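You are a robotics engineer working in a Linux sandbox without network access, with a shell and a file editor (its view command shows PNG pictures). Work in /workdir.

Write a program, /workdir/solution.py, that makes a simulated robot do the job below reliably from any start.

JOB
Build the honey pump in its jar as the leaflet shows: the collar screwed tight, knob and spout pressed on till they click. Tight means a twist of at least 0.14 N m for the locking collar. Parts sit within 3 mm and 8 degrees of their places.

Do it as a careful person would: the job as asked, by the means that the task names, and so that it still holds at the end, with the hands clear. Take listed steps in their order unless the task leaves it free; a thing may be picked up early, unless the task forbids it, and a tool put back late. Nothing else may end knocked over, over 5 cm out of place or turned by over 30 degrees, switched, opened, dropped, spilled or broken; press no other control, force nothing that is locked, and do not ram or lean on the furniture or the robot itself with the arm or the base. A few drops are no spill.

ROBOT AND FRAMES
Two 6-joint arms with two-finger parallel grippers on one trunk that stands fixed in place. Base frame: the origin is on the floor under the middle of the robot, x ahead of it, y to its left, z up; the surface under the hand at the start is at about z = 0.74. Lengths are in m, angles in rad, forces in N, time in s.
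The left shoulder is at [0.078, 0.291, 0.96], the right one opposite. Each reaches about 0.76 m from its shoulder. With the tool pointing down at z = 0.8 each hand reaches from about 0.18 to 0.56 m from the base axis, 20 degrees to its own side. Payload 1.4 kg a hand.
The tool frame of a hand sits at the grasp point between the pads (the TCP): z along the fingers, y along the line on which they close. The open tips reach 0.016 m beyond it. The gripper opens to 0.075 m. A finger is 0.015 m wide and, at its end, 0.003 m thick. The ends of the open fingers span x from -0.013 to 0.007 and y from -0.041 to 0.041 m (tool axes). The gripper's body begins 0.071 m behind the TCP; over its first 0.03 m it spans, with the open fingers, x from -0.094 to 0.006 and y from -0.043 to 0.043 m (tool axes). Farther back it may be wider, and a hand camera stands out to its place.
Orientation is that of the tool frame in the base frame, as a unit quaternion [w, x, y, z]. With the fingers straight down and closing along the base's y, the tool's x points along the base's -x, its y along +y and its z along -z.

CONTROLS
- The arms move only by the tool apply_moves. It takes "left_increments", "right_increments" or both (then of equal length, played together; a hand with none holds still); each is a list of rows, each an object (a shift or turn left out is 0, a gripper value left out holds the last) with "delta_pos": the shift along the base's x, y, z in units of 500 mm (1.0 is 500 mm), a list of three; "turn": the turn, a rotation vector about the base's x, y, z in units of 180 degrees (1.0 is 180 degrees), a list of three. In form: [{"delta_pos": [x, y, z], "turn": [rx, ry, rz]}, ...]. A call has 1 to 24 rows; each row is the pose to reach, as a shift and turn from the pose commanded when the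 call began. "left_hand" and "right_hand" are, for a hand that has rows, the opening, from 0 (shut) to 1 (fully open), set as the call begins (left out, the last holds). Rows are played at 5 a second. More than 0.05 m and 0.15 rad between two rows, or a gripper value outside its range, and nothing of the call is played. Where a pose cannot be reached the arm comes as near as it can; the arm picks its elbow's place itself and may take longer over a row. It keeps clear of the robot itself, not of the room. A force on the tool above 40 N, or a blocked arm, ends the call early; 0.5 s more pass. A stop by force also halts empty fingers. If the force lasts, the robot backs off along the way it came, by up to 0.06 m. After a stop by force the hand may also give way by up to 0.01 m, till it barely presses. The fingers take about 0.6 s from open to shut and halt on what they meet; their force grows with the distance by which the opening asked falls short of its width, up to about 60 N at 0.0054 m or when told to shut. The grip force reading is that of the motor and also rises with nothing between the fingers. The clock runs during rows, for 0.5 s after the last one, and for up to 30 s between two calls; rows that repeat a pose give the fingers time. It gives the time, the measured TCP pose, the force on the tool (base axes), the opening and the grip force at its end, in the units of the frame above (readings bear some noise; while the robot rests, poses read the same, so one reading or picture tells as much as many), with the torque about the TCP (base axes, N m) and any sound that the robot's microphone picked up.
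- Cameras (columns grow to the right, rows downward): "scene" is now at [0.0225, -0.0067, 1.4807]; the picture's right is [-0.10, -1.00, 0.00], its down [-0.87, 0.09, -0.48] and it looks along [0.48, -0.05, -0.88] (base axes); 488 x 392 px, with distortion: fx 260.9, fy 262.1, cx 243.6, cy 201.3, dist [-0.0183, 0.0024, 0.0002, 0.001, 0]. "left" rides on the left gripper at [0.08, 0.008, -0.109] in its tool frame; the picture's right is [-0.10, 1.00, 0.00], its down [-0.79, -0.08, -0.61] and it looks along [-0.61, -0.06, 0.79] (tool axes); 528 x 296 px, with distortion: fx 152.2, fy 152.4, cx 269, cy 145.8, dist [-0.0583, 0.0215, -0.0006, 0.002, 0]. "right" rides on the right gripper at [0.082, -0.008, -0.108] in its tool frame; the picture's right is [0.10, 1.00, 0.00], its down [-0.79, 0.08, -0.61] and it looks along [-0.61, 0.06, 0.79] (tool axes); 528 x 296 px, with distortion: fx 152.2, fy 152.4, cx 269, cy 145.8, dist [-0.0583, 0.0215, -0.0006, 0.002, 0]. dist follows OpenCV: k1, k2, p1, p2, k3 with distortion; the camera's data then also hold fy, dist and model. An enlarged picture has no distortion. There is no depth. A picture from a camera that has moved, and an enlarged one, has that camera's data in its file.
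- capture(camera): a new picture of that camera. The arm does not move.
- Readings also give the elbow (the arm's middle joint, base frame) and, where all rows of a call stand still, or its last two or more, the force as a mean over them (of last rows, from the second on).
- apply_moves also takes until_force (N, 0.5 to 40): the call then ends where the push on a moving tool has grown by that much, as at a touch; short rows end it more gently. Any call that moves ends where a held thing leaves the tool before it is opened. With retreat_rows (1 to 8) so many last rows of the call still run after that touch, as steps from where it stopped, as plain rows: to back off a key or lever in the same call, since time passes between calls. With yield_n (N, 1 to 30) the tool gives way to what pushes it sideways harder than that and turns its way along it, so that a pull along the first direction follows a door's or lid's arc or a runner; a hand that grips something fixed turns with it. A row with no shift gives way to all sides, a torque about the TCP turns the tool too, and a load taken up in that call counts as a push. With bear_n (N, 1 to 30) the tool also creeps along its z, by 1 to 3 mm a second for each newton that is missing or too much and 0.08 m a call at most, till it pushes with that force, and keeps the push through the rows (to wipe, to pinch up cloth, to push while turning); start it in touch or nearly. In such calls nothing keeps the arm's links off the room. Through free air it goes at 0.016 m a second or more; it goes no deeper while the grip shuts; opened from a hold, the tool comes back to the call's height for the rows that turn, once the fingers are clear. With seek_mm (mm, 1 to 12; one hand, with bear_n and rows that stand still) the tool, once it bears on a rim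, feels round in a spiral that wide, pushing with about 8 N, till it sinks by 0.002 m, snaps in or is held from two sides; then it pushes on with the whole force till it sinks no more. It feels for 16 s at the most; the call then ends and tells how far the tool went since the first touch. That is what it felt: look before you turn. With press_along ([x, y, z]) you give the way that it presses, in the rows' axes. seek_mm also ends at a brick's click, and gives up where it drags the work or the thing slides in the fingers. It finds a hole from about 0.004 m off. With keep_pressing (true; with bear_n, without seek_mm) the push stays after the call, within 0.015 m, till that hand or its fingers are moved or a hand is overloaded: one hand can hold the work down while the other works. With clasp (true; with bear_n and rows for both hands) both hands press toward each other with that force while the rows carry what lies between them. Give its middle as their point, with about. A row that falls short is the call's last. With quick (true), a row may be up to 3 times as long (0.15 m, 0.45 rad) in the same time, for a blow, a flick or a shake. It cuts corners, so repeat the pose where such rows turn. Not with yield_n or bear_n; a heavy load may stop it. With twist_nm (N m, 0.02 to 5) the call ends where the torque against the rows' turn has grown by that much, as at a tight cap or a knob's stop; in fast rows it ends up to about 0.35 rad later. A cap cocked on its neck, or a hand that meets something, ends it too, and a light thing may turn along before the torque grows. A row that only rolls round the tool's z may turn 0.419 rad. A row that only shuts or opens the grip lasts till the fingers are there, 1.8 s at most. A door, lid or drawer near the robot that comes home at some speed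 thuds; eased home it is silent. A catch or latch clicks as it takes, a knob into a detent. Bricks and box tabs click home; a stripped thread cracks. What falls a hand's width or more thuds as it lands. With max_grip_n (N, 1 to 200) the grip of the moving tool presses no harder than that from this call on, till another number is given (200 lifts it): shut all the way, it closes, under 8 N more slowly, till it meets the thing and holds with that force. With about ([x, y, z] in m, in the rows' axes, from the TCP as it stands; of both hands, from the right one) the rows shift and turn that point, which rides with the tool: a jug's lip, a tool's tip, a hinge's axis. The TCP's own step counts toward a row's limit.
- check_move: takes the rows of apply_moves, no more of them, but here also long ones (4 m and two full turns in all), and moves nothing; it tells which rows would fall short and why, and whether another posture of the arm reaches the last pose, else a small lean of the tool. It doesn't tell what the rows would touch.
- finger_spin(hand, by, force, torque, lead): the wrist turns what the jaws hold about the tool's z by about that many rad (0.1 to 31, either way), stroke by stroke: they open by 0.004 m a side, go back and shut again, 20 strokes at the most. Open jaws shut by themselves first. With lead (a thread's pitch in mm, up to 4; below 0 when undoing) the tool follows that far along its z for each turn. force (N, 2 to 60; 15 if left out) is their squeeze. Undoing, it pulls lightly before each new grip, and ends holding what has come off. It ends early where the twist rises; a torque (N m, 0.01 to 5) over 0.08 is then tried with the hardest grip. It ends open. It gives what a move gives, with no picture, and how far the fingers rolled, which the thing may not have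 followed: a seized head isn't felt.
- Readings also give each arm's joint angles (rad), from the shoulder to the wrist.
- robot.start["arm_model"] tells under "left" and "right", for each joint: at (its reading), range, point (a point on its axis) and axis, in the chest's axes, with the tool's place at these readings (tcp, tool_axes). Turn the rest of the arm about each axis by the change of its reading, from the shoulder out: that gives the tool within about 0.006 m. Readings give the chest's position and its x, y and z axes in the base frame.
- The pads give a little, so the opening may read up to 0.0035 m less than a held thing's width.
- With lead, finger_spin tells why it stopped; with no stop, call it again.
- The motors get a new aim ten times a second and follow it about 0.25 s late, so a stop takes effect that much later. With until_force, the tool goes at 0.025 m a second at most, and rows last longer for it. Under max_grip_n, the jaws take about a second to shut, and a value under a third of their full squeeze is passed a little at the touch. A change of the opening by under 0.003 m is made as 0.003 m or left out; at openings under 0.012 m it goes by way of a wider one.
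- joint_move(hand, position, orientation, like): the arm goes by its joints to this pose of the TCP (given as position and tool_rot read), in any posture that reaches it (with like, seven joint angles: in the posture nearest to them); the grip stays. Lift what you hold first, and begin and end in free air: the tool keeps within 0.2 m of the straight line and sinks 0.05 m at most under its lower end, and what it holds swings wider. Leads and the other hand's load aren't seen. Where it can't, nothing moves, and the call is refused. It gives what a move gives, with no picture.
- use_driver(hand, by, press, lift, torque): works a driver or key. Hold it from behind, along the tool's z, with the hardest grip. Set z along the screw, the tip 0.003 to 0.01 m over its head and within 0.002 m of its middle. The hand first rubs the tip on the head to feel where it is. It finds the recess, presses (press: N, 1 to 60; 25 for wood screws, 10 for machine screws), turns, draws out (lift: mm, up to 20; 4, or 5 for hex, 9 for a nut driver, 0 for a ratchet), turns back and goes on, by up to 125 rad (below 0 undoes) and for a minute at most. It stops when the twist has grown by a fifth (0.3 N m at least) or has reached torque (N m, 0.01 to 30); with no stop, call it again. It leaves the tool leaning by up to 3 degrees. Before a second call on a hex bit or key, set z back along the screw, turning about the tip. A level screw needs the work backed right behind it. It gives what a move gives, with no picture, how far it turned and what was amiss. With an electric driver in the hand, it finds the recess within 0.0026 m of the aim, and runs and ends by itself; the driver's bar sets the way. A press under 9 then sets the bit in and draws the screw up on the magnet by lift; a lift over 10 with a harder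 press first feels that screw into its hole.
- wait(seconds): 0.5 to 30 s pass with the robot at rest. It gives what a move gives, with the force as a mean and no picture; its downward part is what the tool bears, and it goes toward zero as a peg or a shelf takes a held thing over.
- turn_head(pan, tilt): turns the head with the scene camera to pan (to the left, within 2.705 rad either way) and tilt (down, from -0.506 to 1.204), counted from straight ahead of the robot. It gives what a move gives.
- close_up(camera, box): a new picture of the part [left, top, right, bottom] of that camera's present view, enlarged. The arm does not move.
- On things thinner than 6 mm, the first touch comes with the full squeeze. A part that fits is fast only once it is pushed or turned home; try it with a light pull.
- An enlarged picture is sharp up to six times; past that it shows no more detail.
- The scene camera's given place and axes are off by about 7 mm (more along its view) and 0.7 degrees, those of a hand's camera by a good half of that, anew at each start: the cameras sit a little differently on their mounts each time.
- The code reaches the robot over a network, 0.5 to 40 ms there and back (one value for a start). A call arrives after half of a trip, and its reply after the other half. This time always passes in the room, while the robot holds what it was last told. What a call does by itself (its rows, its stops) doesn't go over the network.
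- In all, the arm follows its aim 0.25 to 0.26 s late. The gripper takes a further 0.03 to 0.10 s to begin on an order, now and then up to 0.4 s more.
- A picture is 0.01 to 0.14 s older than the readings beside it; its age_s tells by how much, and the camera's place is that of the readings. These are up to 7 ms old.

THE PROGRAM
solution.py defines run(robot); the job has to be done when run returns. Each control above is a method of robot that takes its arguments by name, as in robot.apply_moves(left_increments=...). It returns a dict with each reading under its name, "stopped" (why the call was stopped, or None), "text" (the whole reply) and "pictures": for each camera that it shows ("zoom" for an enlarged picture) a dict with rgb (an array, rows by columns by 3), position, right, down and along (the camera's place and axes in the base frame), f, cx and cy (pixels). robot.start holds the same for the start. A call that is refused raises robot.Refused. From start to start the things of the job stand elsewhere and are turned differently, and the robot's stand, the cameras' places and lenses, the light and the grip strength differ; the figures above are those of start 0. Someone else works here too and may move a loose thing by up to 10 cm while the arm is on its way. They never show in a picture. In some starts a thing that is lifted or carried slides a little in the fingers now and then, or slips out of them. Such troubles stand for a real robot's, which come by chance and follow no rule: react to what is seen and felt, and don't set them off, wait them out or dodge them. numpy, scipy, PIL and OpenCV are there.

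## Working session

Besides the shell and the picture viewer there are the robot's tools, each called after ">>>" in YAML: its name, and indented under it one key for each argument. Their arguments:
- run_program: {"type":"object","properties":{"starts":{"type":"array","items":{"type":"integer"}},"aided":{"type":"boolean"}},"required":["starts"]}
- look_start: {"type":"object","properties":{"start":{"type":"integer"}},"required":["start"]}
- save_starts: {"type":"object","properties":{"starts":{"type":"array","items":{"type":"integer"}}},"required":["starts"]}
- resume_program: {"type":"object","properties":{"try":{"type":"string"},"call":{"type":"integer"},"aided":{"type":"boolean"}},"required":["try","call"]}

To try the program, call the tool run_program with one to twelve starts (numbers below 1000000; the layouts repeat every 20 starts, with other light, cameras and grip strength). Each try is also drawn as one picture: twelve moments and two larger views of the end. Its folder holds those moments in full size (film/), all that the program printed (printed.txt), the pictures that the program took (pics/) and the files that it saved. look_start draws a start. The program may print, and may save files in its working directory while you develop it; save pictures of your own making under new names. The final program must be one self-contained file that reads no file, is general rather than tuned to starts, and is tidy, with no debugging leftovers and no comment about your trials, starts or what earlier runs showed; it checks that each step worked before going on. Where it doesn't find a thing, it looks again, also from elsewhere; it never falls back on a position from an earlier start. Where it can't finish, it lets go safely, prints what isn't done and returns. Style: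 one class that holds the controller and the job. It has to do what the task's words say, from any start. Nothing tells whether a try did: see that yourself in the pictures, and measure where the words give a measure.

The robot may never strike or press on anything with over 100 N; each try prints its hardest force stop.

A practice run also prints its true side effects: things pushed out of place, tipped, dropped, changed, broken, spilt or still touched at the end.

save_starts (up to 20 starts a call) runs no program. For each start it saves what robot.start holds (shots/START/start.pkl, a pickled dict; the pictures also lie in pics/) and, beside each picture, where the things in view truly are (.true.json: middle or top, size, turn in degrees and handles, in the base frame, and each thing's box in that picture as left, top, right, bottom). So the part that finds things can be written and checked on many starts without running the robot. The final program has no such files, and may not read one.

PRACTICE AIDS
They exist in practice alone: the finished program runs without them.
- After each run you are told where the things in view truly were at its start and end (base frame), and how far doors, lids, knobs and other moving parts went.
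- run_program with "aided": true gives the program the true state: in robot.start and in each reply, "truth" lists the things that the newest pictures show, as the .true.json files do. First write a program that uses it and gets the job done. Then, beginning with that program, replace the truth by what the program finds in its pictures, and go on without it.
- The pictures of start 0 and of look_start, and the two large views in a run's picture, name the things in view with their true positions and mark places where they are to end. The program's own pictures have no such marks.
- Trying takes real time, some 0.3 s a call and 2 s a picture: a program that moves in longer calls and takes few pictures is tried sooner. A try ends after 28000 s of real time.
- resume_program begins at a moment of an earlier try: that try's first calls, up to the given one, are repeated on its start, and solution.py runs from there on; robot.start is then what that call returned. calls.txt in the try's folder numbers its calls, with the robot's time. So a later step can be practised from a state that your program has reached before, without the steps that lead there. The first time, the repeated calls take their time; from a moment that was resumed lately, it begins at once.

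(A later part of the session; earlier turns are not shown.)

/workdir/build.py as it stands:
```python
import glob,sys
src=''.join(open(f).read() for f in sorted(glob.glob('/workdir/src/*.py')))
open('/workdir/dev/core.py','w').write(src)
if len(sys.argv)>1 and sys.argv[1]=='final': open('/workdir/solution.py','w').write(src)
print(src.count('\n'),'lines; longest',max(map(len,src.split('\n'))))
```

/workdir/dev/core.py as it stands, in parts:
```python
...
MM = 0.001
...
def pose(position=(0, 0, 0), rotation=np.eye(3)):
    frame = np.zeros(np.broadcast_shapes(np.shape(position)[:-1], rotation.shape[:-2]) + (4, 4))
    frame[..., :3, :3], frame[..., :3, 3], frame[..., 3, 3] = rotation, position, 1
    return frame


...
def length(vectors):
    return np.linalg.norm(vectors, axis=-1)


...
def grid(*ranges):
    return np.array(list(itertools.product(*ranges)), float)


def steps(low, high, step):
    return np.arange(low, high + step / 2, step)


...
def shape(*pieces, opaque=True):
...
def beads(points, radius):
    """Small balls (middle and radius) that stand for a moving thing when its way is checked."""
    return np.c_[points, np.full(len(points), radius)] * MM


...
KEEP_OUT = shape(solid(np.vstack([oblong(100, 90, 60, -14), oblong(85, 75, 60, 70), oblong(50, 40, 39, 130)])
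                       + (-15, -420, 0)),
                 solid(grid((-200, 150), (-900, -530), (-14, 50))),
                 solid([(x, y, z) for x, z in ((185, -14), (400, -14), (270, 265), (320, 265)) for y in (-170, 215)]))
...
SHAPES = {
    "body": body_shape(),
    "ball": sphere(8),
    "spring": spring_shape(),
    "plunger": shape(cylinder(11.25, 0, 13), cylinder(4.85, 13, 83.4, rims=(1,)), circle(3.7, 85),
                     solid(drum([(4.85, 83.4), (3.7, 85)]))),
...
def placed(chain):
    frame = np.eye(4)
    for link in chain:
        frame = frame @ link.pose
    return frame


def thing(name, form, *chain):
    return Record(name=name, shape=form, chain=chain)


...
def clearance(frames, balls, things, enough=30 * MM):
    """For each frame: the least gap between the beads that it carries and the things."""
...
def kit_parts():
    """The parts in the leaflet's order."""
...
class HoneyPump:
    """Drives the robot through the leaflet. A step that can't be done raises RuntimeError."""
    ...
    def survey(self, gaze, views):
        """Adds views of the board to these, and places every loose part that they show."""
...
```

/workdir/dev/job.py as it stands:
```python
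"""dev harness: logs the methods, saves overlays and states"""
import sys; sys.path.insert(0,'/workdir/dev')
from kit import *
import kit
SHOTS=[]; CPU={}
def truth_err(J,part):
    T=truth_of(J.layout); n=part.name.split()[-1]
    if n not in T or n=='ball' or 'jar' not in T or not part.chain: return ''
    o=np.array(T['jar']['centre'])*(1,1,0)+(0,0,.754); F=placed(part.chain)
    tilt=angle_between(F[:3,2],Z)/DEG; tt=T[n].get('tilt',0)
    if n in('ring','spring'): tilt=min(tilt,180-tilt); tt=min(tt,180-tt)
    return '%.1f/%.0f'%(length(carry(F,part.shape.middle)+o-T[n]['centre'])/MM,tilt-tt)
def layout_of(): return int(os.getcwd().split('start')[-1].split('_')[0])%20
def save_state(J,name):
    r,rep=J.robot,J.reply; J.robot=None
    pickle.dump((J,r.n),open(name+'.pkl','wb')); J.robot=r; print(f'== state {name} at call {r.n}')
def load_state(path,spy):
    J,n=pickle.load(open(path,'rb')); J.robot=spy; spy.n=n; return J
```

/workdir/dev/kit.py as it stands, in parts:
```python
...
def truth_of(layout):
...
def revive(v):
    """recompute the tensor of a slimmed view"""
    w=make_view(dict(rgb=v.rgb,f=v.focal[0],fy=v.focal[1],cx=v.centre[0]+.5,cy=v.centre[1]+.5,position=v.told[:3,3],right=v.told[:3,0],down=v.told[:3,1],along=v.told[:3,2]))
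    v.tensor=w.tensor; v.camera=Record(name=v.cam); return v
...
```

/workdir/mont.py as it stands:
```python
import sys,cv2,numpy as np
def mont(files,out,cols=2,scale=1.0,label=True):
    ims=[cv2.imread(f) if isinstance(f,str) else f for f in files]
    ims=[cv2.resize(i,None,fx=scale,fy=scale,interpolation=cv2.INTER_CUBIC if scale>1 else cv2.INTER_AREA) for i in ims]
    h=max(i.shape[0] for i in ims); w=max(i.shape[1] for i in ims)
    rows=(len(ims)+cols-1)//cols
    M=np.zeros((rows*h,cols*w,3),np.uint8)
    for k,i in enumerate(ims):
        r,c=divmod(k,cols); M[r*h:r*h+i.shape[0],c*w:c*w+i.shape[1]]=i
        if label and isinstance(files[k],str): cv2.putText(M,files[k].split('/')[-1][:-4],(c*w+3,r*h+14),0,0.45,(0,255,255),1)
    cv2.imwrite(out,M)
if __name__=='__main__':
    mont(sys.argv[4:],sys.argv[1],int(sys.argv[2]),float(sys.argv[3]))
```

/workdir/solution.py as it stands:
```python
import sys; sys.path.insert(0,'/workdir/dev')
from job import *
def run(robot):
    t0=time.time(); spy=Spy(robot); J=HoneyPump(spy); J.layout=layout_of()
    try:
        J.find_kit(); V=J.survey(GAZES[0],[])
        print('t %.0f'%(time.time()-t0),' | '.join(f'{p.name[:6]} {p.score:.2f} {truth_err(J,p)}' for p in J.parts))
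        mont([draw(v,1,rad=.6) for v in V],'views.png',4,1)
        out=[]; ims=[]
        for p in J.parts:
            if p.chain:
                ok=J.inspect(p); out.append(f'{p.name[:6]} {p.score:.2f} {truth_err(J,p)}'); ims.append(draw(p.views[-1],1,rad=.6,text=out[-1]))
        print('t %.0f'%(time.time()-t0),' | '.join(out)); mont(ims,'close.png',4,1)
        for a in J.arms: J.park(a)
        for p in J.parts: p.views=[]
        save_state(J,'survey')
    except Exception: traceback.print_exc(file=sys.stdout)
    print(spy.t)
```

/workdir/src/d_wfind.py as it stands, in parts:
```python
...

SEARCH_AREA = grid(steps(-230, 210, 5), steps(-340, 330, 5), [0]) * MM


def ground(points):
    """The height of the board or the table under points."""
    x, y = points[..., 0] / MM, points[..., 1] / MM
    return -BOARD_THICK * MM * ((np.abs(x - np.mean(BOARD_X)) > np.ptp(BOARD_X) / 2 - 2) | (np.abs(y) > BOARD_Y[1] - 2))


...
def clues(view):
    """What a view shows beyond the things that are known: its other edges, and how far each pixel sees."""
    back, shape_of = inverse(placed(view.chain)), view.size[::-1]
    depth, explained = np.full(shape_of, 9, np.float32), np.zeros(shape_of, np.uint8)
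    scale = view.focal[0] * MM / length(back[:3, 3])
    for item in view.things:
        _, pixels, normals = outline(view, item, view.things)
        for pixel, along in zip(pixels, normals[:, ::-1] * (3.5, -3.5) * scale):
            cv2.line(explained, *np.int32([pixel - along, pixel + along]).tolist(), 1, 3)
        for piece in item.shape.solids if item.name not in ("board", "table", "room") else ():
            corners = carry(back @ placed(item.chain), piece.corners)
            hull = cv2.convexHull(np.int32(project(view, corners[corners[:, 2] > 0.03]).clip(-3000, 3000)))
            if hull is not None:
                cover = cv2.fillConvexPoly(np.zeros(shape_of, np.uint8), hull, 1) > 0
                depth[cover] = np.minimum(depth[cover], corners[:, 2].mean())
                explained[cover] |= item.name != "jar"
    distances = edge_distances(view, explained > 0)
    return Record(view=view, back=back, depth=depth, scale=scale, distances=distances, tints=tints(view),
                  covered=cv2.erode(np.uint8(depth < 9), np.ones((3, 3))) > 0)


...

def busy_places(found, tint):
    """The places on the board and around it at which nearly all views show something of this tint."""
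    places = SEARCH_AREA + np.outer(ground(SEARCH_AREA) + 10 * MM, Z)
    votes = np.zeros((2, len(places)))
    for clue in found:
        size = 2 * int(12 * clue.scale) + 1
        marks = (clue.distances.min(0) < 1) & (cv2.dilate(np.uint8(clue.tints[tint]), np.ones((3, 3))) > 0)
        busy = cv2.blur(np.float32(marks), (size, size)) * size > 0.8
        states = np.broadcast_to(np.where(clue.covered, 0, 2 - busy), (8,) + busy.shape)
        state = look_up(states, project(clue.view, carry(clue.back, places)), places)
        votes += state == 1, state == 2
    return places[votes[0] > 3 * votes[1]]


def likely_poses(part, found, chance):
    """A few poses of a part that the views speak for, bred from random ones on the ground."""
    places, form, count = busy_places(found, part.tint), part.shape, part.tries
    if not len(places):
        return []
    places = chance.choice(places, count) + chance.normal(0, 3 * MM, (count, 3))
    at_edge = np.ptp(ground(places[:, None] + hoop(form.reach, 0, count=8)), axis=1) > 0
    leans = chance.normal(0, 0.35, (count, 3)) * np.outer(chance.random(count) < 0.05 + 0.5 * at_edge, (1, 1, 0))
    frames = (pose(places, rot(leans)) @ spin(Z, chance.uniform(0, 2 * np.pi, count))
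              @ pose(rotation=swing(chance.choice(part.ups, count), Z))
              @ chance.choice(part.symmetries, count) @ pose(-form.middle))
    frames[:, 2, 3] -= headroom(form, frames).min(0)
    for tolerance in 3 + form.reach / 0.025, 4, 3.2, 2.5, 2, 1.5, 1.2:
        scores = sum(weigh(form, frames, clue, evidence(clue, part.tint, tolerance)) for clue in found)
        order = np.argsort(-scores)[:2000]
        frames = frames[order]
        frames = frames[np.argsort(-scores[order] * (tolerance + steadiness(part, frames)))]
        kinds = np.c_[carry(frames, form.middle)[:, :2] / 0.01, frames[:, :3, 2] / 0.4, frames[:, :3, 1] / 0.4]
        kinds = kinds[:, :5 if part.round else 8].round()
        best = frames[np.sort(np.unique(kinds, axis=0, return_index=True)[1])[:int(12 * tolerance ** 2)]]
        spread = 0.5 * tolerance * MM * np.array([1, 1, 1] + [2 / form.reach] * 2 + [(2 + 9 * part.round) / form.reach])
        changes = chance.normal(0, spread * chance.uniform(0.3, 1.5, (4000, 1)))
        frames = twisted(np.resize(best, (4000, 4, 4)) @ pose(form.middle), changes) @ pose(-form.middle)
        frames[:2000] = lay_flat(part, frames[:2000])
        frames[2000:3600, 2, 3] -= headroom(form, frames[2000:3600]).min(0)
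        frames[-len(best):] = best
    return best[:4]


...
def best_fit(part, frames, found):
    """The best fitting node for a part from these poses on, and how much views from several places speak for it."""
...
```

>>> run_program:
  starts: [3,5]

```text
start 3: the program ran to its end; ended at 4 s after 11 calls; force stops 0; side effects: none; picture: runs/021_start3/film.png
truly, at the start (base frame, m): pump body middle [0.421, 0.097, 0.81], turned -10.0 degrees; valve ball middle [0.29, 0.12, 0.768], turned -90.0 degrees; valve ball middle [0.29, 0.03, 0.768], turned -90.0 degrees; pump spring middle [0.538, 0.128, 0.767], turned -32.0 degrees; pump plunger middle [0.451, 0.179, 0.796], turned -64.0 degrees; jar lid middle [0.492, -0.3, 0.768], turned 6.0 degrees; portion ring middle [0.336, -0.082, 0.759], turned -25.0 degrees; locking collar middle [0.228, -0.26, 0.761], turned -5.0 degrees; pump knob middle [0.367, -0.341, 0.766], turned 110.0 degrees; pump spout middle [0.238, -0.356, 0.752], turned -119.0 degrees; honey jar middle [0.415, -0.085, 0.799], turned -90.0 degrees; pump board middle [0.385, -0.085, 0.77], turned -90.0 degrees; green staff t-shirt middle [0.4, -0.505, 0.784], its own corners (two of the hem, then the upper outer ends) [[0.304, -0.523, 0.742], [0.415, -0.489, 0.741], [0.306, -0.603, 0.749], [0.324, -0.443, 0.741]], the middle of its top edge [0.506, -0.535, 0.746], 12% lying open
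truly, at the end (base frame, m): pump body middle [0.421, 0.097, 0.81], turned -10.0 degrees; valve ball middle [0.29, 0.12, 0.768], turned -90.0 degrees; valve ball middle [0.29, 0.03, 0.768], turned -90.0 degrees; pump spring middle [0.538, 0.128, 0.767], turned -32.0 degrees; pump plunger middle [0.451, 0.179, 0.796], turned -64.0 degrees; jar lid middle [0.492, -0.3, 0.768], turned 6.0 degrees; portion ring middle [0.336, -0.082, 0.759], turned -25.0 degrees; locking collar middle [0.228, -0.26, 0.761], turned -5.0 degrees; pump knob middle [0.367, -0.341, 0.766], turned 110.0 degrees; pump spout middle [0.238, -0.356, 0.752], turned -119.0 degrees; green staff t-shirt middle [0.4, -0.505, 0.784], its own corners (two of the hem, then the upper outer ends) [[0.304, -0.523, 0.742], [0.415, -0.489, 0.741], [0.306, -0.603, 0.749], [0.324, -0.443, 0.741]], the middle of its top edge [0.506, -0.535, 0.746], 12% lying open
t 18 body 0.18  | first  0.20  | second 0.20  | spring 0.13  | plunge 0.24 1.3/0 | lid 0.19  | collar 0.18  | ring 0.39 0.6/0 | knob 0.32 4.5/180 | spout 0.06 
t 19 plunge 0.24 1.3/0 | ring 0.39 0.6/0 | knob 0.32 4.5/180
== state survey at call 11
{'joint_move': [2, 2.3], 'capture': [1, 0.5], 'close_up': [8, 3.0]}

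start 5: the program ran to its end; ended at 5 s after 11 calls; force stops 0; side effects: none; picture: runs/021_start5/film.png
truly, at the start (base frame, m): pump body middle [0.618, 0.223, 0.81], turned 170.0 degrees; valve ball middle [0.44, 0.27, 0.768], turned -90.0 degrees; valve ball middle [0.44, 0.18, 0.768], turned -90.0 degrees; pump plunger middle [0.467, 0.233, 0.796], turned -36.0 degrees; jar lid middle [0.6, -0.11, 0.768], turned -90.0 degrees; portion ring middle [0.47, -0.222, 0.745], turned -41.0 degrees; locking collar middle [0.386, -0.206, 0.76], turned -30.0 degrees; pump knob middle [0.407, 0.131, 0.766], turned -49.0 degrees; pump spout middle [0.475, -0.106, 0.766], turned -57.0 degrees; pump board middle [0.535, 0.065, 0.77], turned -90.0 degrees; honey jar middle [0.565, 0.065, 0.799], turned -90.0 degrees
truly, at the end (base frame, m): pump body middle [0.618, 0.223, 0.81], turned 170.0 degrees; valve ball middle [0.44, 0.18, 0.768], turned -90.0 degrees; pump plunger middle [0.467, 0.233, 0.796], turned -36.0 degrees; jar lid middle [0.6, -0.11, 0.768], turned -90.0 degrees; portion ring middle [0.47, -0.222, 0.745], turned -41.0 degrees; locking collar middle [0.386, -0.206, 0.76], turned -30.0 degrees; pump knob middle [0.407, 0.131, 0.766], turned -49.0 degrees; pump spout middle [0.475, -0.106, 0.766], turned -57.0 degrees; green staff t-shirt middle [0.55, -0.355, 0.784], its own corners (two of the hem, then the upper outer ends) [[0.454, -0.373, 0.742], [0.565, -0.339, 0.741], [0.456, -0.453, 0.749], [0.474, -0.293, 0.741]], the middle of its top edge [0.656, -0.385, 0.746], 12% lying open; folded green t-shirt middle [0.555, -0.694, 0.769], turned -89.0 degrees
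t 18 body 0.17  | first  0.19  | second 0.19  | spring 0.09  | plunge 0.11  | lid 0.17  | collar 0.23 511.2/67 | ring 0.37 1.5/0 | knob 0.34 0.5/0 | spout 0.08 
t 18 collar 0.23 511.2/67 | ring 0.37 1.5/0 | knob 0.34 0.5/0
== state survey at call 11
{'joint_move': [2, 2.1], 'capture': [1, 0.6], 'close_up': [8, 3.0]}
```

```bash
cd /workdir && sed -i 's/self.gaps(arm, postures\[batch\], things) > 28 \* MM/self.gaps(arm, postures[batch], things) > 26 * MM/' src/h_look.py && python3 build.py
```

```text
1339 lines; longest 122
```

>>> run_program:
  starts: [3,5]

```text
start 3: the program ran to its end; ended at 68 s after 53 calls; force stops 0; side effects: none; picture: runs/022_start3/film.png
truly, at the start (base frame, m): pump body middle [0.421, 0.097, 0.81], turned -10.0 degrees; valve ball middle [0.29, 0.12, 0.768], turned -90.0 degrees; valve ball middle [0.29, 0.03, 0.768], turned -90.0 degrees; pump spring middle [0.538, 0.128, 0.767], turned -32.0 degrees; pump plunger middle [0.451, 0.179, 0.796], turned -64.0 degrees; jar lid middle [0.492, -0.3, 0.768], turned 6.0 degrees; portion ring middle [0.336, -0.082, 0.759], turned -25.0 degrees; locking collar middle [0.228, -0.26, 0.761], turned -5.0 degrees; pump knob middle [0.367, -0.341, 0.766], turned 110.0 degrees; pump spout middle [0.238, -0.356, 0.752], turned -119.0 degrees; honey jar middle [0.415, -0.085, 0.799], turned -90.0 degrees; pump board middle [0.385, -0.085, 0.77], turned -90.0 degrees; green staff t-shirt middle [0.4, -0.505, 0.784], its own corners (two of the hem, then the upper outer ends) [[0.304, -0.523, 0.742], [0.415, -0.489, 0.741], [0.306, -0.603, 0.749], [0.324, -0.443, 0.741]], the middle of its top edge [0.506, -0.535, 0.746], 12% lying open
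truly, at the end (base frame, m): pump body middle [0.421, 0.097, 0.81], turned -10.0 degrees; valve ball middle [0.29, 0.12, 0.768], turned -90.0 degrees; valve ball middle [0.29, 0.03, 0.768], turned -90.0 degrees; pump spring middle [0.538, 0.128, 0.767], turned -32.0 degrees; pump plunger middle [0.451, 0.179, 0.796], turned -64.0 degrees; jar lid middle [0.492, -0.3, 0.768], turned 6.0 degrees; portion ring middle [0.336, -0.082, 0.759], turned -25.0 degrees; locking collar middle [0.228, -0.26, 0.761], turned -5.0 degrees; pump knob middle [0.367, -0.341, 0.766], turned 110.0 degrees; pump spout middle [0.238, -0.356, 0.752], turned -119.0 degrees; green staff t-shirt middle [0.4, -0.505, 0.784], its own corners (two of the hem, then the upper outer ends) [[0.304, -0.523, 0.742], [0.415, -0.489, 0.741], [0.306, -0.603, 0.749], [0.324, -0.443, 0.741]], the middle of its top edge [0.506, -0.535, 0.746], 12% lying open
t 41 body 0.65 0.9/0 | first  0.67  | second 0.60  | spring 0.46 1.9/0 | plunge 0.57 1.1/0 | lid 0.95 0.6/0 | collar 0.53 1.5/2 | ring 1.79 0.6/0 | knob 0.59 7.0/177 | spout 0.13 
t 69 body 0.28 0.6/0 | first  0.67  | second 0.08  | spring 0.21 1.3/0 | plunge 0.29 1.3/0 | lid 0.35 0.8/0 | collar 0.34 0.8/2 | ring 0.78 0.5/0 | knob 0.55 8.3/180
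== state survey at call 53
{'joint_move': [2, 2.3], 'capture': [13, 6.1], 'close_up': [22, 8.4], 'apply_moves': [16, 31.5]}

start 5: the program ran to its end; ended at 71 s after 55 calls; force stops 0; side effects: none; picture: runs/022_start5/film.png
truly, at the start (base frame, m): pump body middle [0.618, 0.223, 0.81], turned 170.0 degrees; valve ball middle [0.44, 0.27, 0.768], turned -90.0 degrees; valve ball middle [0.44, 0.18, 0.768], turned -90.0 degrees; pump plunger middle [0.467, 0.233, 0.796], turned -36.0 degrees; jar lid middle [0.6, -0.11, 0.768], turned -90.0 degrees; portion ring middle [0.47, -0.222, 0.745], turned -41.0 degrees; locking collar middle [0.386, -0.206, 0.76], turned -30.0 degrees; pump knob middle [0.407, 0.131, 0.766], turned -49.0 degrees; pump spout middle [0.475, -0.106, 0.766], turned -57.0 degrees; pump board middle [0.535, 0.065, 0.77], turned -90.0 degrees; honey jar middle [0.565, 0.065, 0.799], turned -90.0 degrees
truly, at the end (base frame, m): pump body middle [0.618, 0.223, 0.81], turned 170.0 degrees; valve ball middle [0.44, 0.27, 0.768], turned -90.0 degrees; valve ball middle [0.44, 0.18, 0.768], turned -90.0 degrees; pump spring middle [0.691, 0.233, 0.767], turned 13.0 degrees; pump plunger middle [0.467, 0.233, 0.796], turned -36.0 degrees; jar lid middle [0.6, -0.11, 0.768], turned -90.0 degrees; portion ring middle [0.47, -0.222, 0.745], turned -41.0 degrees; locking collar middle [0.386, -0.206, 0.76], turned -30.0 degrees; pump knob middle [0.407, 0.131, 0.766], turned -49.0 degrees; pump spout middle [0.475, -0.106, 0.766], turned -57.0 degrees; green staff t-shirt middle [0.55, -0.355, 0.784], its own corners (two of the hem, then the upper outer ends) [[0.454, -0.373, 0.742], [0.565, -0.339, 0.741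], [0.456, -0.453, 0.749], [0.474, -0.293, 0.741]], the middle of its top edge [0.656, -0.385, 0.746], 12% lying open; folded green t-shirt middle [0.555, -0.694, 0.769], turned -89.0 degrees
t 45 body 0.70 0.6/0 | first  0.47  | second 0.50  | spring 0.19  | plunge 0.63 0.8/0 | lid 0.67 0.4/0 | collar 0.65 1.3/1 | ring 1.18 1.3/0 | knob 0.98 1.1/0 | spout 0.28 4.3/-0
t 70 body 0.22 0.7/0 | first  0.30  | second 0.50  | plunge 0.27 0.8/0 | lid 0.35 0.6/0 | collar 0.40 1.2/1 | ring 0.73 1.4/0 | knob 0.10  | spout 0.14 3.7/1
== state survey at call 55
{'joint_move': [2, 2.5], 'capture': [13, 6.3], 'close_up': [22, 8.2], 'apply_moves': [18, 32.9]}
```

View /workdir/runs/022_start3/views.png

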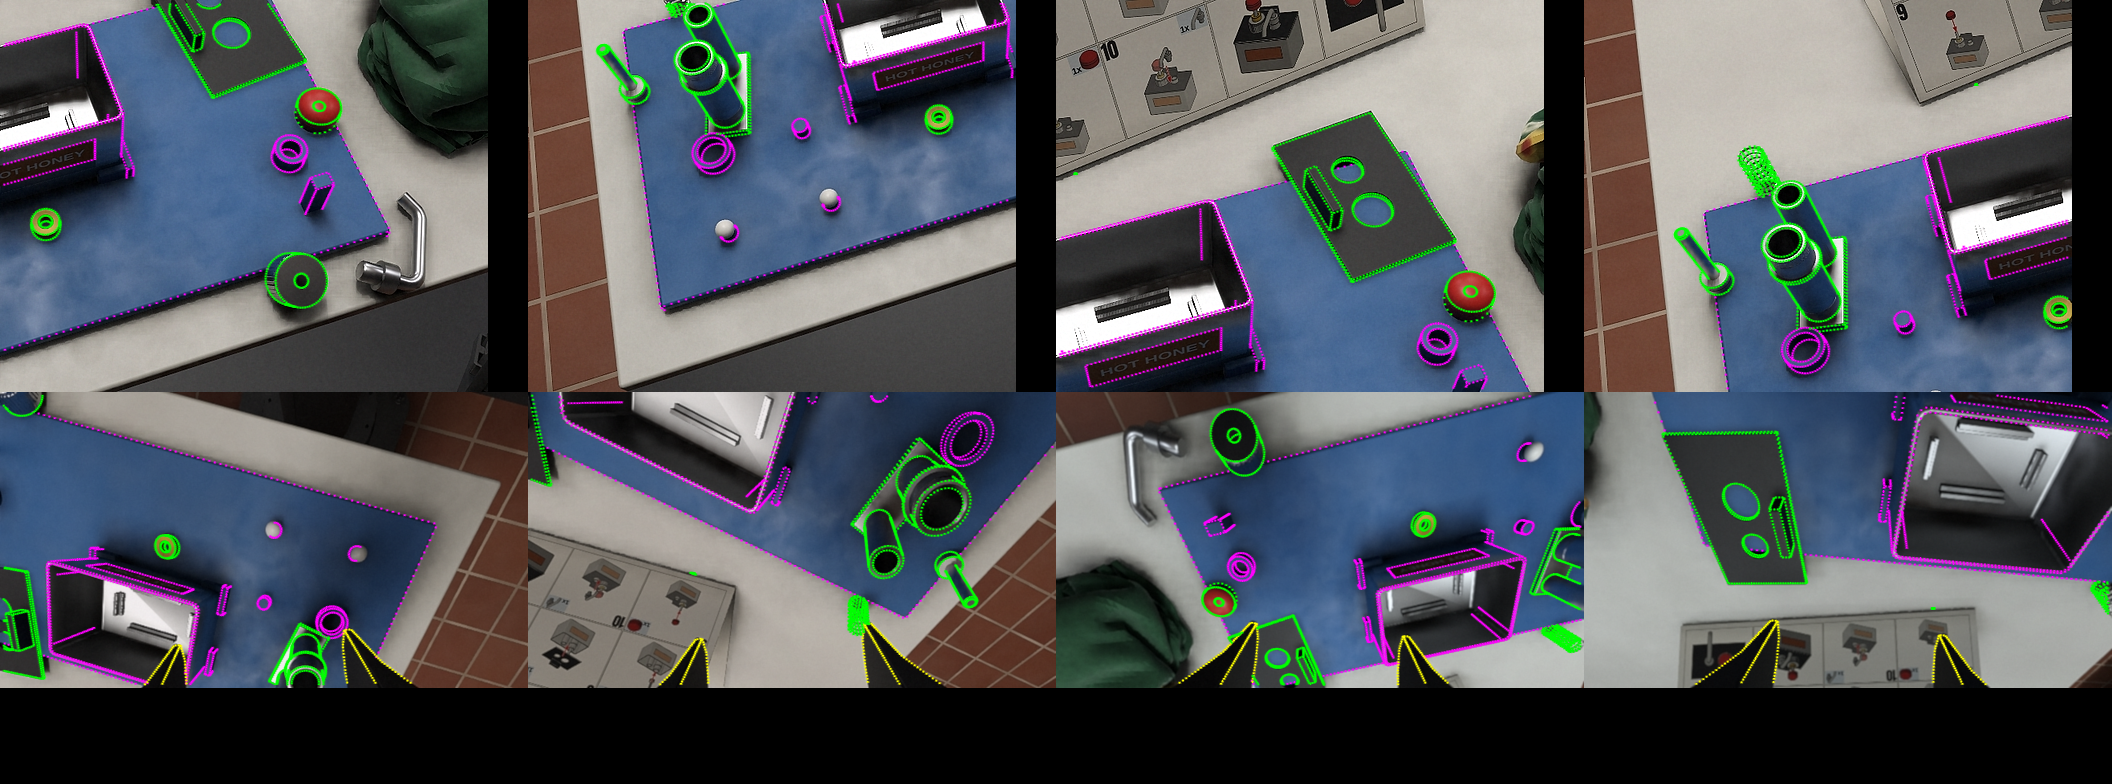

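View /workdir/runs/022_start3/close.png

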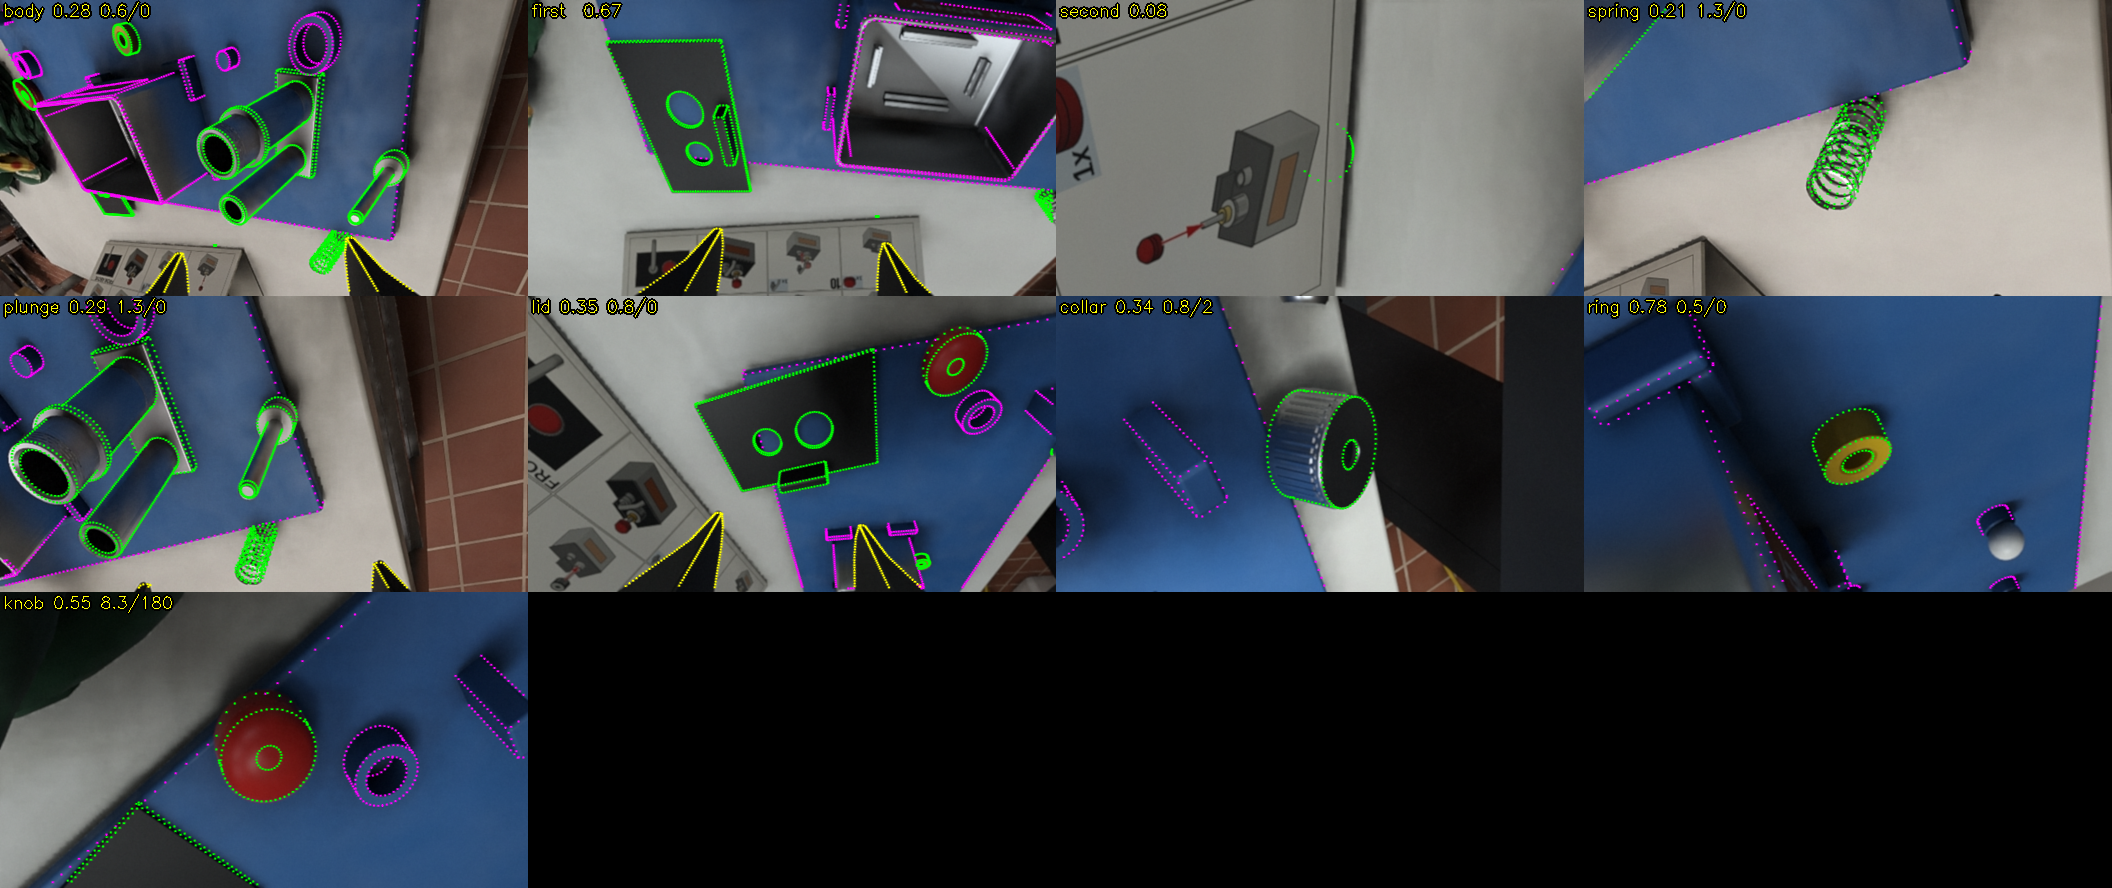

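View /workdir/runs/022_start5/close.png

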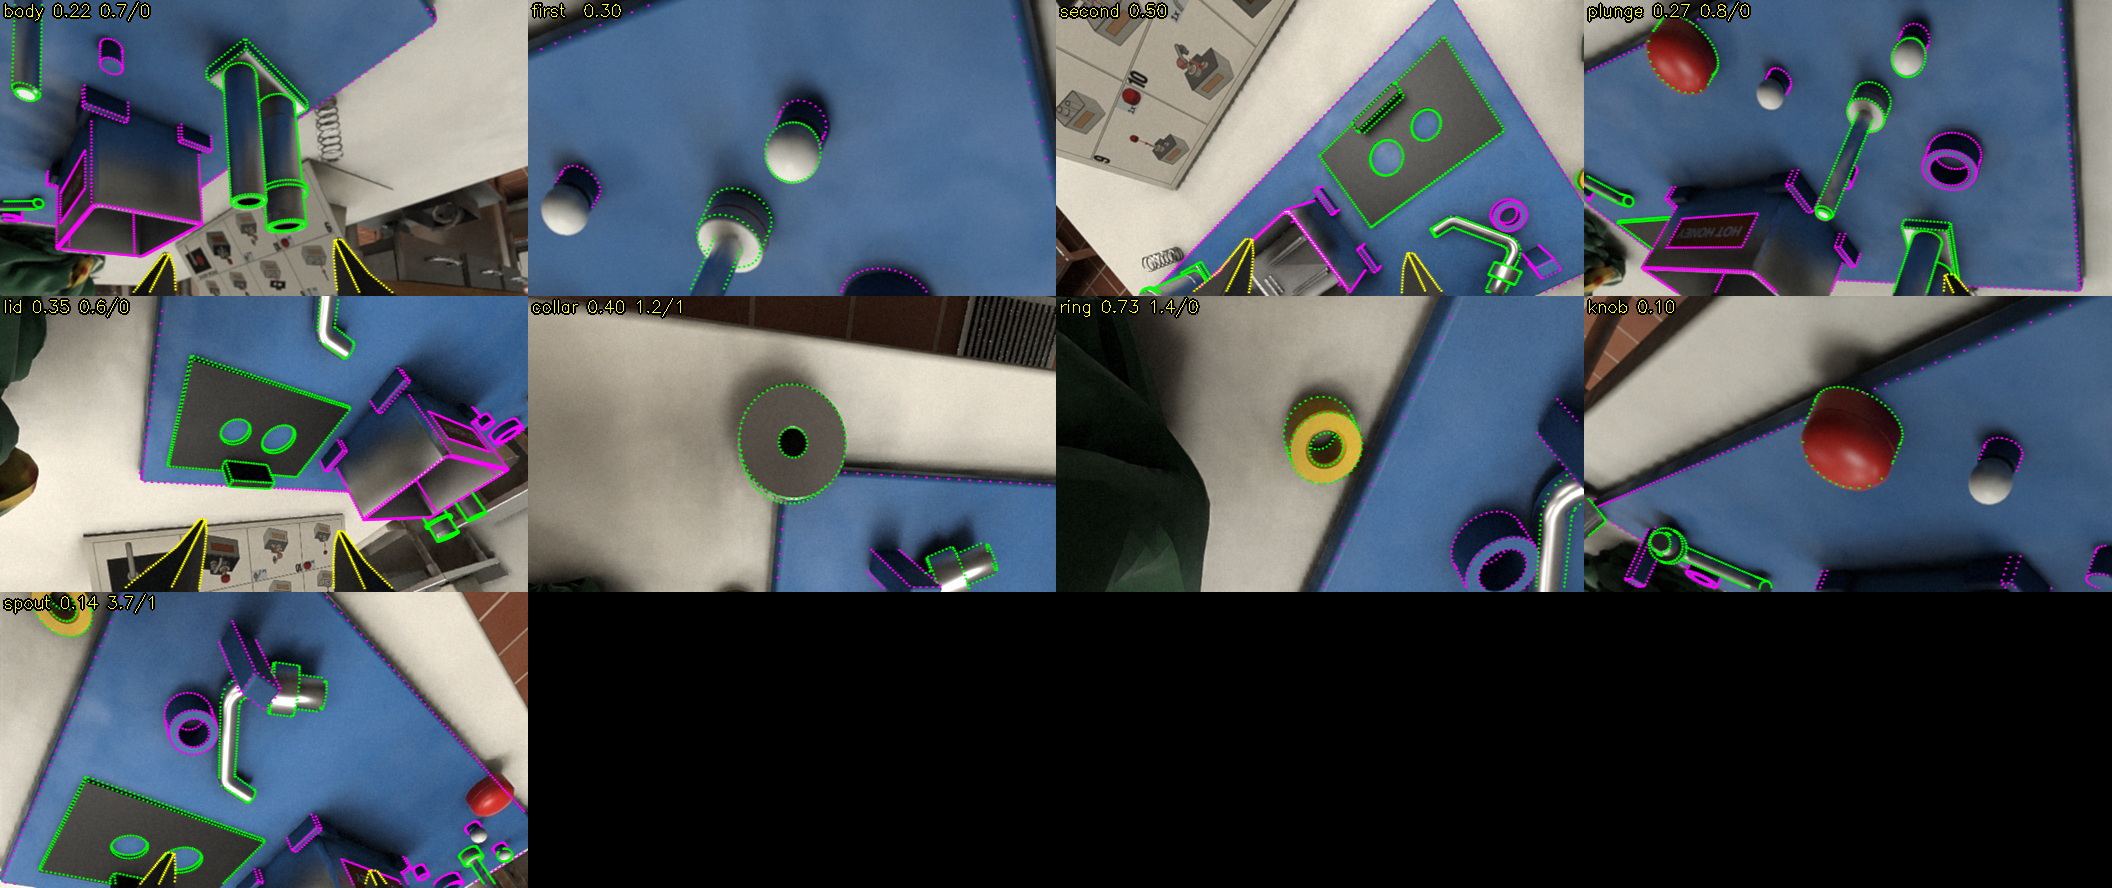

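```bash
cd /workdir && python3 - <<'EOF'
p='src/d_wfind.py'; s=open(p).read()
s=s.replace('''SEARCH_AREA = grid(steps(-230, 210, 5), steps(-340, 330, 5), [0]) * MM
''','''SEARCH_AREA = grid(steps(-230, 230, 5), steps(-340, 330, 5), [0]) * MM
SEARCH_AREA = SEARCH_AREA[clearance(pose(SEARCH_AREA), beads([Z], 8), [thing("room", KEEP_OUT)]) > 0]
''')
s=s.replace('''            if hull is not None:
''','''            if hull is not None and (piece.reach > 12 * MM or item.name != "stands"):
''')
s=s.replace('''def busy_places(found, tint):
    """The places on the board and around it at which nearly all views show something of this tint."""
    places = SEARCH_AREA + np.outer(ground(SEARCH_AREA) + 10 * MM, Z)''','''def busy_places(found, tint, area):
    """The places on the board and around it at which nearly all views show something of this tint."""
    places = area + np.outer(ground(area) + 10 * MM, Z)''')
s=s.replace('''def likely_poses(part, found, chance):
    """A few poses of a part that the views speak for, bred from random ones on the ground."""
    places, form, count = busy_places(found, part.tint), part.shape, part.tries
''','''def likely_poses(part, found, chance, area=SEARCH_AREA):
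    """A few poses of a part that the views speak for, bred from random ones on the ground."""
    places, form, count = busy_places(found, part.tint, area), part.shape, part.tries
''')
open(p,'w').write(s)
EOF
python3 build.py
cat > dev/det.py <<'EOF'
import sys; sys.path.insert(0,'/workdir/dev')
from job import *
runs=sorted(glob.glob('runs/018_*')+glob.glob('runs/019_*'),key=lambda r:int(r.split('start')[1])%20)
sel=[int(a) for a in sys.argv[1:]]
J=HoneyPump.__new__(HoneyPump); J.parts=kit_parts()
def load(lay):
    run=[r for r in runs if int(r.split('start')[1])%20==lay][0]
    D=pickle.load(open(run+'/survey.pkl','rb')); V=[revive(v) for v in D['views']]
    V=V[:4]+V[5::3]+V[6::3]
    for v in V:
        for it in v.things: it.shape.opaque=True
    return V
if __name__=='__main__':
  G=[p.guesses for p in J.parts]
  for lay in sel:
    V=load(lay); J.layout=lay; J.chance=np.random.default_rng(0); t0=time.time()
    for p,g in zip(J.parts,G): p.chain=(); p.guesses=g
    J.look_over=lambda g: V
    found=[clues(v) for v in V]; tee=[best_fit(J.parts[1],[g],found)[0] for g in G[1]]
    W=J.survey(0,[])
    print(lay,'tees %.2f %.2f'%tuple(tee),' | '.join(f'{p.name[:4]} {p.score:.2f} {truth_err(J,p) or (placed(p.chain)[:3,3]/MM).round() if p.chain else "-"}' for p in J.parts),'%.0fs'%(time.time()-t0),flush=True)
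EOF
export OMP_NUM_THREADS=1 OPENBLAS_NUM_THREADS=1; (python3 dev/det.py 0 1 2 3 4 5 6 7 8 9 > /tmp/a.txt 2>&1 &  python3 dev/det.py 10 11 12 13 14 15 16 17 18 19 > /tmp/b.txt 2>&1; wait); cat /tmp/a.txt /tmp/b.txt | sed 's/  */ /g'
```

```text
1340 lines; longest 122
0 tees 0.54 0.42 body 0.76 1.1/0 | firs 0.54 [-125. 115. 15.] | seco 0.43 [ -40. -315. -10.] | spri 0.23 1.5/0 | plun 0.91 0.9/0 | lid 0.79 0.2/0 | coll 0.56 1.7/0 | ring 1.81 1.1/0 | knob 0.49 5.8/179 | spou 0.30 3.5/-1 21s
1 tees 0.57 0.44 body 0.93 1.4/0 | firs 0.57 [-125. 115. 14.] | seco 0.44 [-125. 205. 14.] | spri 0.54 0.6/0 | plun 0.90 1.0/0 | lid 0.90 0.2/0 | coll 0.86 1.6/0 | ring 1.75 1.3/0 | knob 0.27 3.7/20 | spou 0.31 2.7/-1 20s
2 tees 0.51 0.38 body 0.70 1.0/0 | firs 0.51 [-125. 115. 14.] | seco 0.39 [-125. 205. 14.] | spri 0.41 4.2/-0 | plun 0.72 0.8/0 | lid 0.63 0.3/0 | coll 0.22 251.9/90 | ring 1.70 1.2/0 | knob 0.29 2.9/0 | spou 0.10 - 20s
3 tees 0.48 0.44 body 0.64 0.8/0 | firs 0.48 [-126. 115. 15.] | seco 0.48 [-125. 205. 14.] | spri 0.33 3.9/8 | plun 0.70 1.1/0 | lid 0.92 0.3/0 | coll 0.70 1.2/2 | ring 0.73 1.2/0 | knob 1.33 1.1/0 | spou 0.29 1.9/-3 21s
4 tees 0.23 0.48 body 0.92 1.5/-0 | firs 0.48 [-125. 205. 14.] | seco 0.41 [136. 227. -9.] | spri 0.58 1.0/0 | plun 0.89 0.7/0 | lid 0.82 0.4/0 | coll 0.60 1.8/-1 | ring 1.01 1.4/0 | knob 0.37 5.0/180 | spou 0.37 1.6/-2 20s
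5 tees 0.49 0.25 body 0.66 0.3/0 | firs 0.49 [-125. 115. 14.] | seco 0.37 [ 225. -309. -6.] | spri 0.21 497.1/83 | plun 0.71 0.7/0 | lid 0.94 0.7/0 | coll 0.83 1.2/2 | ring 1.78 1.3/0 | knob 1.00 0.7/0 | spou 0.33 3.7/0 20s
6 tees 0.31 0.39 body 0.67 2.5/0 | firs 0.41 [ 66. 188. 1.] | seco 0.39 [-125. 205. 14.] | spri 0.48 0.9/0 | plun 0.89 0.9/0 | lid 0.97 0.7/0 | coll 0.47 [194. 162. 7.] | ring 1.81 0.7/0 | knob 0.37 4.6/180 | spou 0.52 2.6/-3 22s
7 tees 0.46 0.27 body 0.58 1.7/0 | firs 0.46 [-125. 115. 15.] | seco 0.27 [-125. 205. 14.] | spri 0.59 0.7/0 | plun 0.84 1.4/0 | lid 0.98 0.4/0 | coll 0.46 2.1/1 | ring 1.86 1.1/0 | knob 0.68 5.8/75 | spou 0.13 - 21s
8 tees 0.21 0.44 body 0.72 1.0/0 | firs 0.44 [-125. 205. 14.] | seco 0.28 [-65. 34. 8.] | spri 0.30 1.9/0 | plun 0.79 1.0/0 | lid 0.77 0.8/0 | coll 0.68 1.4/0 | ring 1.06 [123. -90. 4.] | knob 0.83 4.0/120 | spou 0.38 2.2/-2 22s
9 tees 0.30 0.37 body 0.52 1.2/0 | firs 0.37 [-126. 205. 14.] | seco 0.32 [-226. -246. -9.] | spri 0.37 0.9/0 | plun 0.60 0.8/0 | lid 1.08 0.3/0 | coll 1.37 0.8/0 | ring 1.17 0.7/0 | knob 0.41 3.9/82 | spou 0.58 1.9/-1 22s
10 tees 0.48 0.43 body 0.78 1.1/0 | firs 0.48 [-125. 115. 13.] | seco 0.43 [-125. 205. 13.] | spri 0.33 0.6/0 | plun 0.91 1.1/0 | lid 0.55 2.0/-0 | coll 0.73 0.4/1 | ring 1.84 0.8/0 | knob 1.25 0.4/0 | spou 0.25 1.6/-2 21s
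11 tees 0.47 0.36 body 0.62 1.4/0 | firs 0.47 [-126. 115. 15.] | seco 0.38 [-11. 137. 5.] | spri 0.28 1.8/0 | plun 0.99 0.6/0 | lid 0.90 0.4/0 | coll 0.59 1.2/1 | ring 1.88 1.0/0 | knob 0.78 3.1/-4 | spou 0.26 3.3/-4 20s
12 tees 0.26 0.33 body 0.66 1.5/0 | firs 0.33 [-125. 205. 14.] | seco 0.28 [-66. 43. 9.] | spri 0.59 0.6/0 | plun 0.84 1.0/0 | lid 0.90 0.3/0 | coll 0.50 0.8/2 | ring 1.81 1.2/0 | knob 1.23 0.7/0 | spou 0.05 - 21s
13 tees 0.40 0.23 body 0.18 - | firs 0.40 [-125. 115. 13.] | seco 0.38 [ 198. -179. 0.] | spri 0.64 0.5/0 | plun 0.89 0.8/0 | lid 1.05 0.3/0 | coll 1.35 0.4/0 | ring 0.92 0.1/7 | knob 1.06 1.3/-1 | spou 0.73 3.0/-1 21s
14 tees 0.57 0.32 body 0.72 0.4/0 | firs 0.57 [-126. 115. 14.] | seco 0.32 [-125. 205. 14.] | spri 0.41 1.1/0 | plun 0.81 0.7/0 | lid 0.98 0.6/0 | coll 0.84 0.8/-0 | ring 1.87 0.9/0 | knob 2.00 1.3/-0 | spou 0.20 - 20s
15 tees 0.50 0.34 body 0.61 0.4/0 | firs 0.50 [-126. 115. 14.] | seco 0.49 [-103. -267. 8.] | spri 0.19 - | plun 0.54 0.6/0 | lid 0.63 0.7/0 | coll 0.22 1.7/-1 | ring 1.00 1.1/4 | knob 1.19 0.5/0 | spou 0.08 - 21s
16 tees 0.29 0.52 body 0.55 0.9/0 | firs 0.52 [-125. 205. 13.] | seco 0.60 [191. 229. -1.] | spri 0.54 1.4/-0 | plun 0.98 1.0/0 | lid 1.00 0.3/0 | coll 0.48 1.1/0 | ring 1.60 1.6/-0 | knob 1.11 0.7/0 | spou 0.51 3.3/-2 21s
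17 tees 0.44 0.28 body 0.91 0.5/0 | firs 0.52 [-125. 115. 13.] | seco 0.37 [-209. -92. -2.] | spri 0.69 1.0/0 | plun 0.63 1.2/0 | lid 1.02 0.5/0 | coll 0.42 0.6/0 | ring 1.63 0.7/0 | knob 0.21 10.3/82 | spou 0.34 2.9/2 21s
18 tees 0.23 0.43 body 0.35 7.4/-8 | firs 0.44 [ 96. 137. 12.] | seco 0.43 [-125. 205. 14.] | spri 0.29 0.6/0 | plun 0.69 1.1/0 | lid 0.93 0.6/0 | coll 1.03 0.6/0 | ring 1.60 1.2/0 | knob 1.03 6.2/-31 | spou 0.36 3.5/0 22s
19 tees 0.31 0.30 body 0.66 0.7/0 | firs 0.31 [-125. 115. 14.] | seco 0.47 [ -54. -332. -8.] | spri 0.39 1.3/0 | plun 0.74 1.1/0 | lid 0.73 0.5/0 | coll 1.20 0.6/0 | ring 0.39 0.9/0 | knob 1.19 1.3/0 | spou 0.13 - 20s
```

```bash
cd /workdir && grep -rn '"spout"' --include=*.py old dev src | grep -v core.py | cut -c1-220; cat > /tmp/t.py <<'EOF'
import sys; sys.path.insert(0,'/workdir/dev')
from kit import *
for n in 'spout','plunger','knob','body','lid':
    f=SHAPES[n]; pts=f.corners; H=ConvexHull(pts)
    # areas per plane
    A={}
    for eq,s in zip(H.equations,H.simplices):
        a=length(np.cross(pts[s[1]]-pts[s[0]],pts[s[2]]-pts[s[0]]))/2*1e6
        k=tuple((-eq[:3]).round(2)+0.); A[k]=A.get(k,0)+a
    print(n,[(tuple(map(float,k)),round(a)) for k,a in sorted(A.items(),key=lambda t:-t[1])[:7]])
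print([ (l,truth_of(l).get('spout',{}).get('tilt')) for l in range(20)])
EOF
python3 /tmp/t.py
```

```text
src/f_grips.py:59:        kit_part("spout", [Y, -Y], 40000, grips([(0, 0, 7)], around, 25, (6, 11)),
src/c_parts.py:75:    "spout": spout_shape(),
spout [((0.09, 0.99, -0.06), 718), ((0.09, -0.99, -0.06), 718), ((0.0, 0.95, -0.3), 691), ((0.0, -0.95, -0.3), 691), ((0.15, 0.95, 0.27), 599), ((0.15, -0.95, 0.27), 599), ((0.09, 1.0, 0.0), 528)]
plunger [((0.0, 0.0, 1.0), 387), ((0.19, 0.98, -0.09), 222), ((-0.98, 0.19, -0.09), 222), ((-0.19, 0.98, -0.09), 222), ((-0.98, -0.19, -0.09), 222), ((-0.55, -0.83, -0.09), 222), ((0.19, -0.98, -0.09), 222)]
knob [((0.0, 0.0, 1.0), 1105), ((0.0, 0.0, -1.0), 93), ((0.2, 0.98, 0.01), 76), ((-0.2, 0.98, 0.01), 76), ((-0.98, 0.2, 0.01), 76), ((-0.98, -0.2, 0.01), 76), ((0.2, -0.98, 0.01), 76)]
body [((1.0, 0.0, 0.0), 3704), ((-1.0, 0.0, 0.0), 3704), ((0.0, 0.0, 1.0), 3116), ((0.99, 0.12, -0.09), 2371), ((-0.99, 0.12, -0.09), 2371), ((0.0, 1.0, -0.03), 1827), ((0.0, -1.0, -0.02), 1482)]
lid [((0.0, 0.0, 1.0), 14400), ((0.29, 0.0, -0.96), 8456), ((0.0, 0.43, -0.9), 2963), ((0.0, -0.43, -0.9), 2963), ((-0.98, 0.0, -0.2), 2476), ((1.0, 0.0, 0.0), 540), ((-1.0, 0.0, 0.0), 540)]
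[(0, 81), (1, 105), (2, 105), (3, 105), (4, 105), (5, 105), (6, 113), (7, 74), (8, 91), (9, 112), (10, 105), (11, 105), (12, 111), (13, 112), (14, 70), (15, 101), (16, 72), (17, 78), (18, 105), (19, 78)]
```

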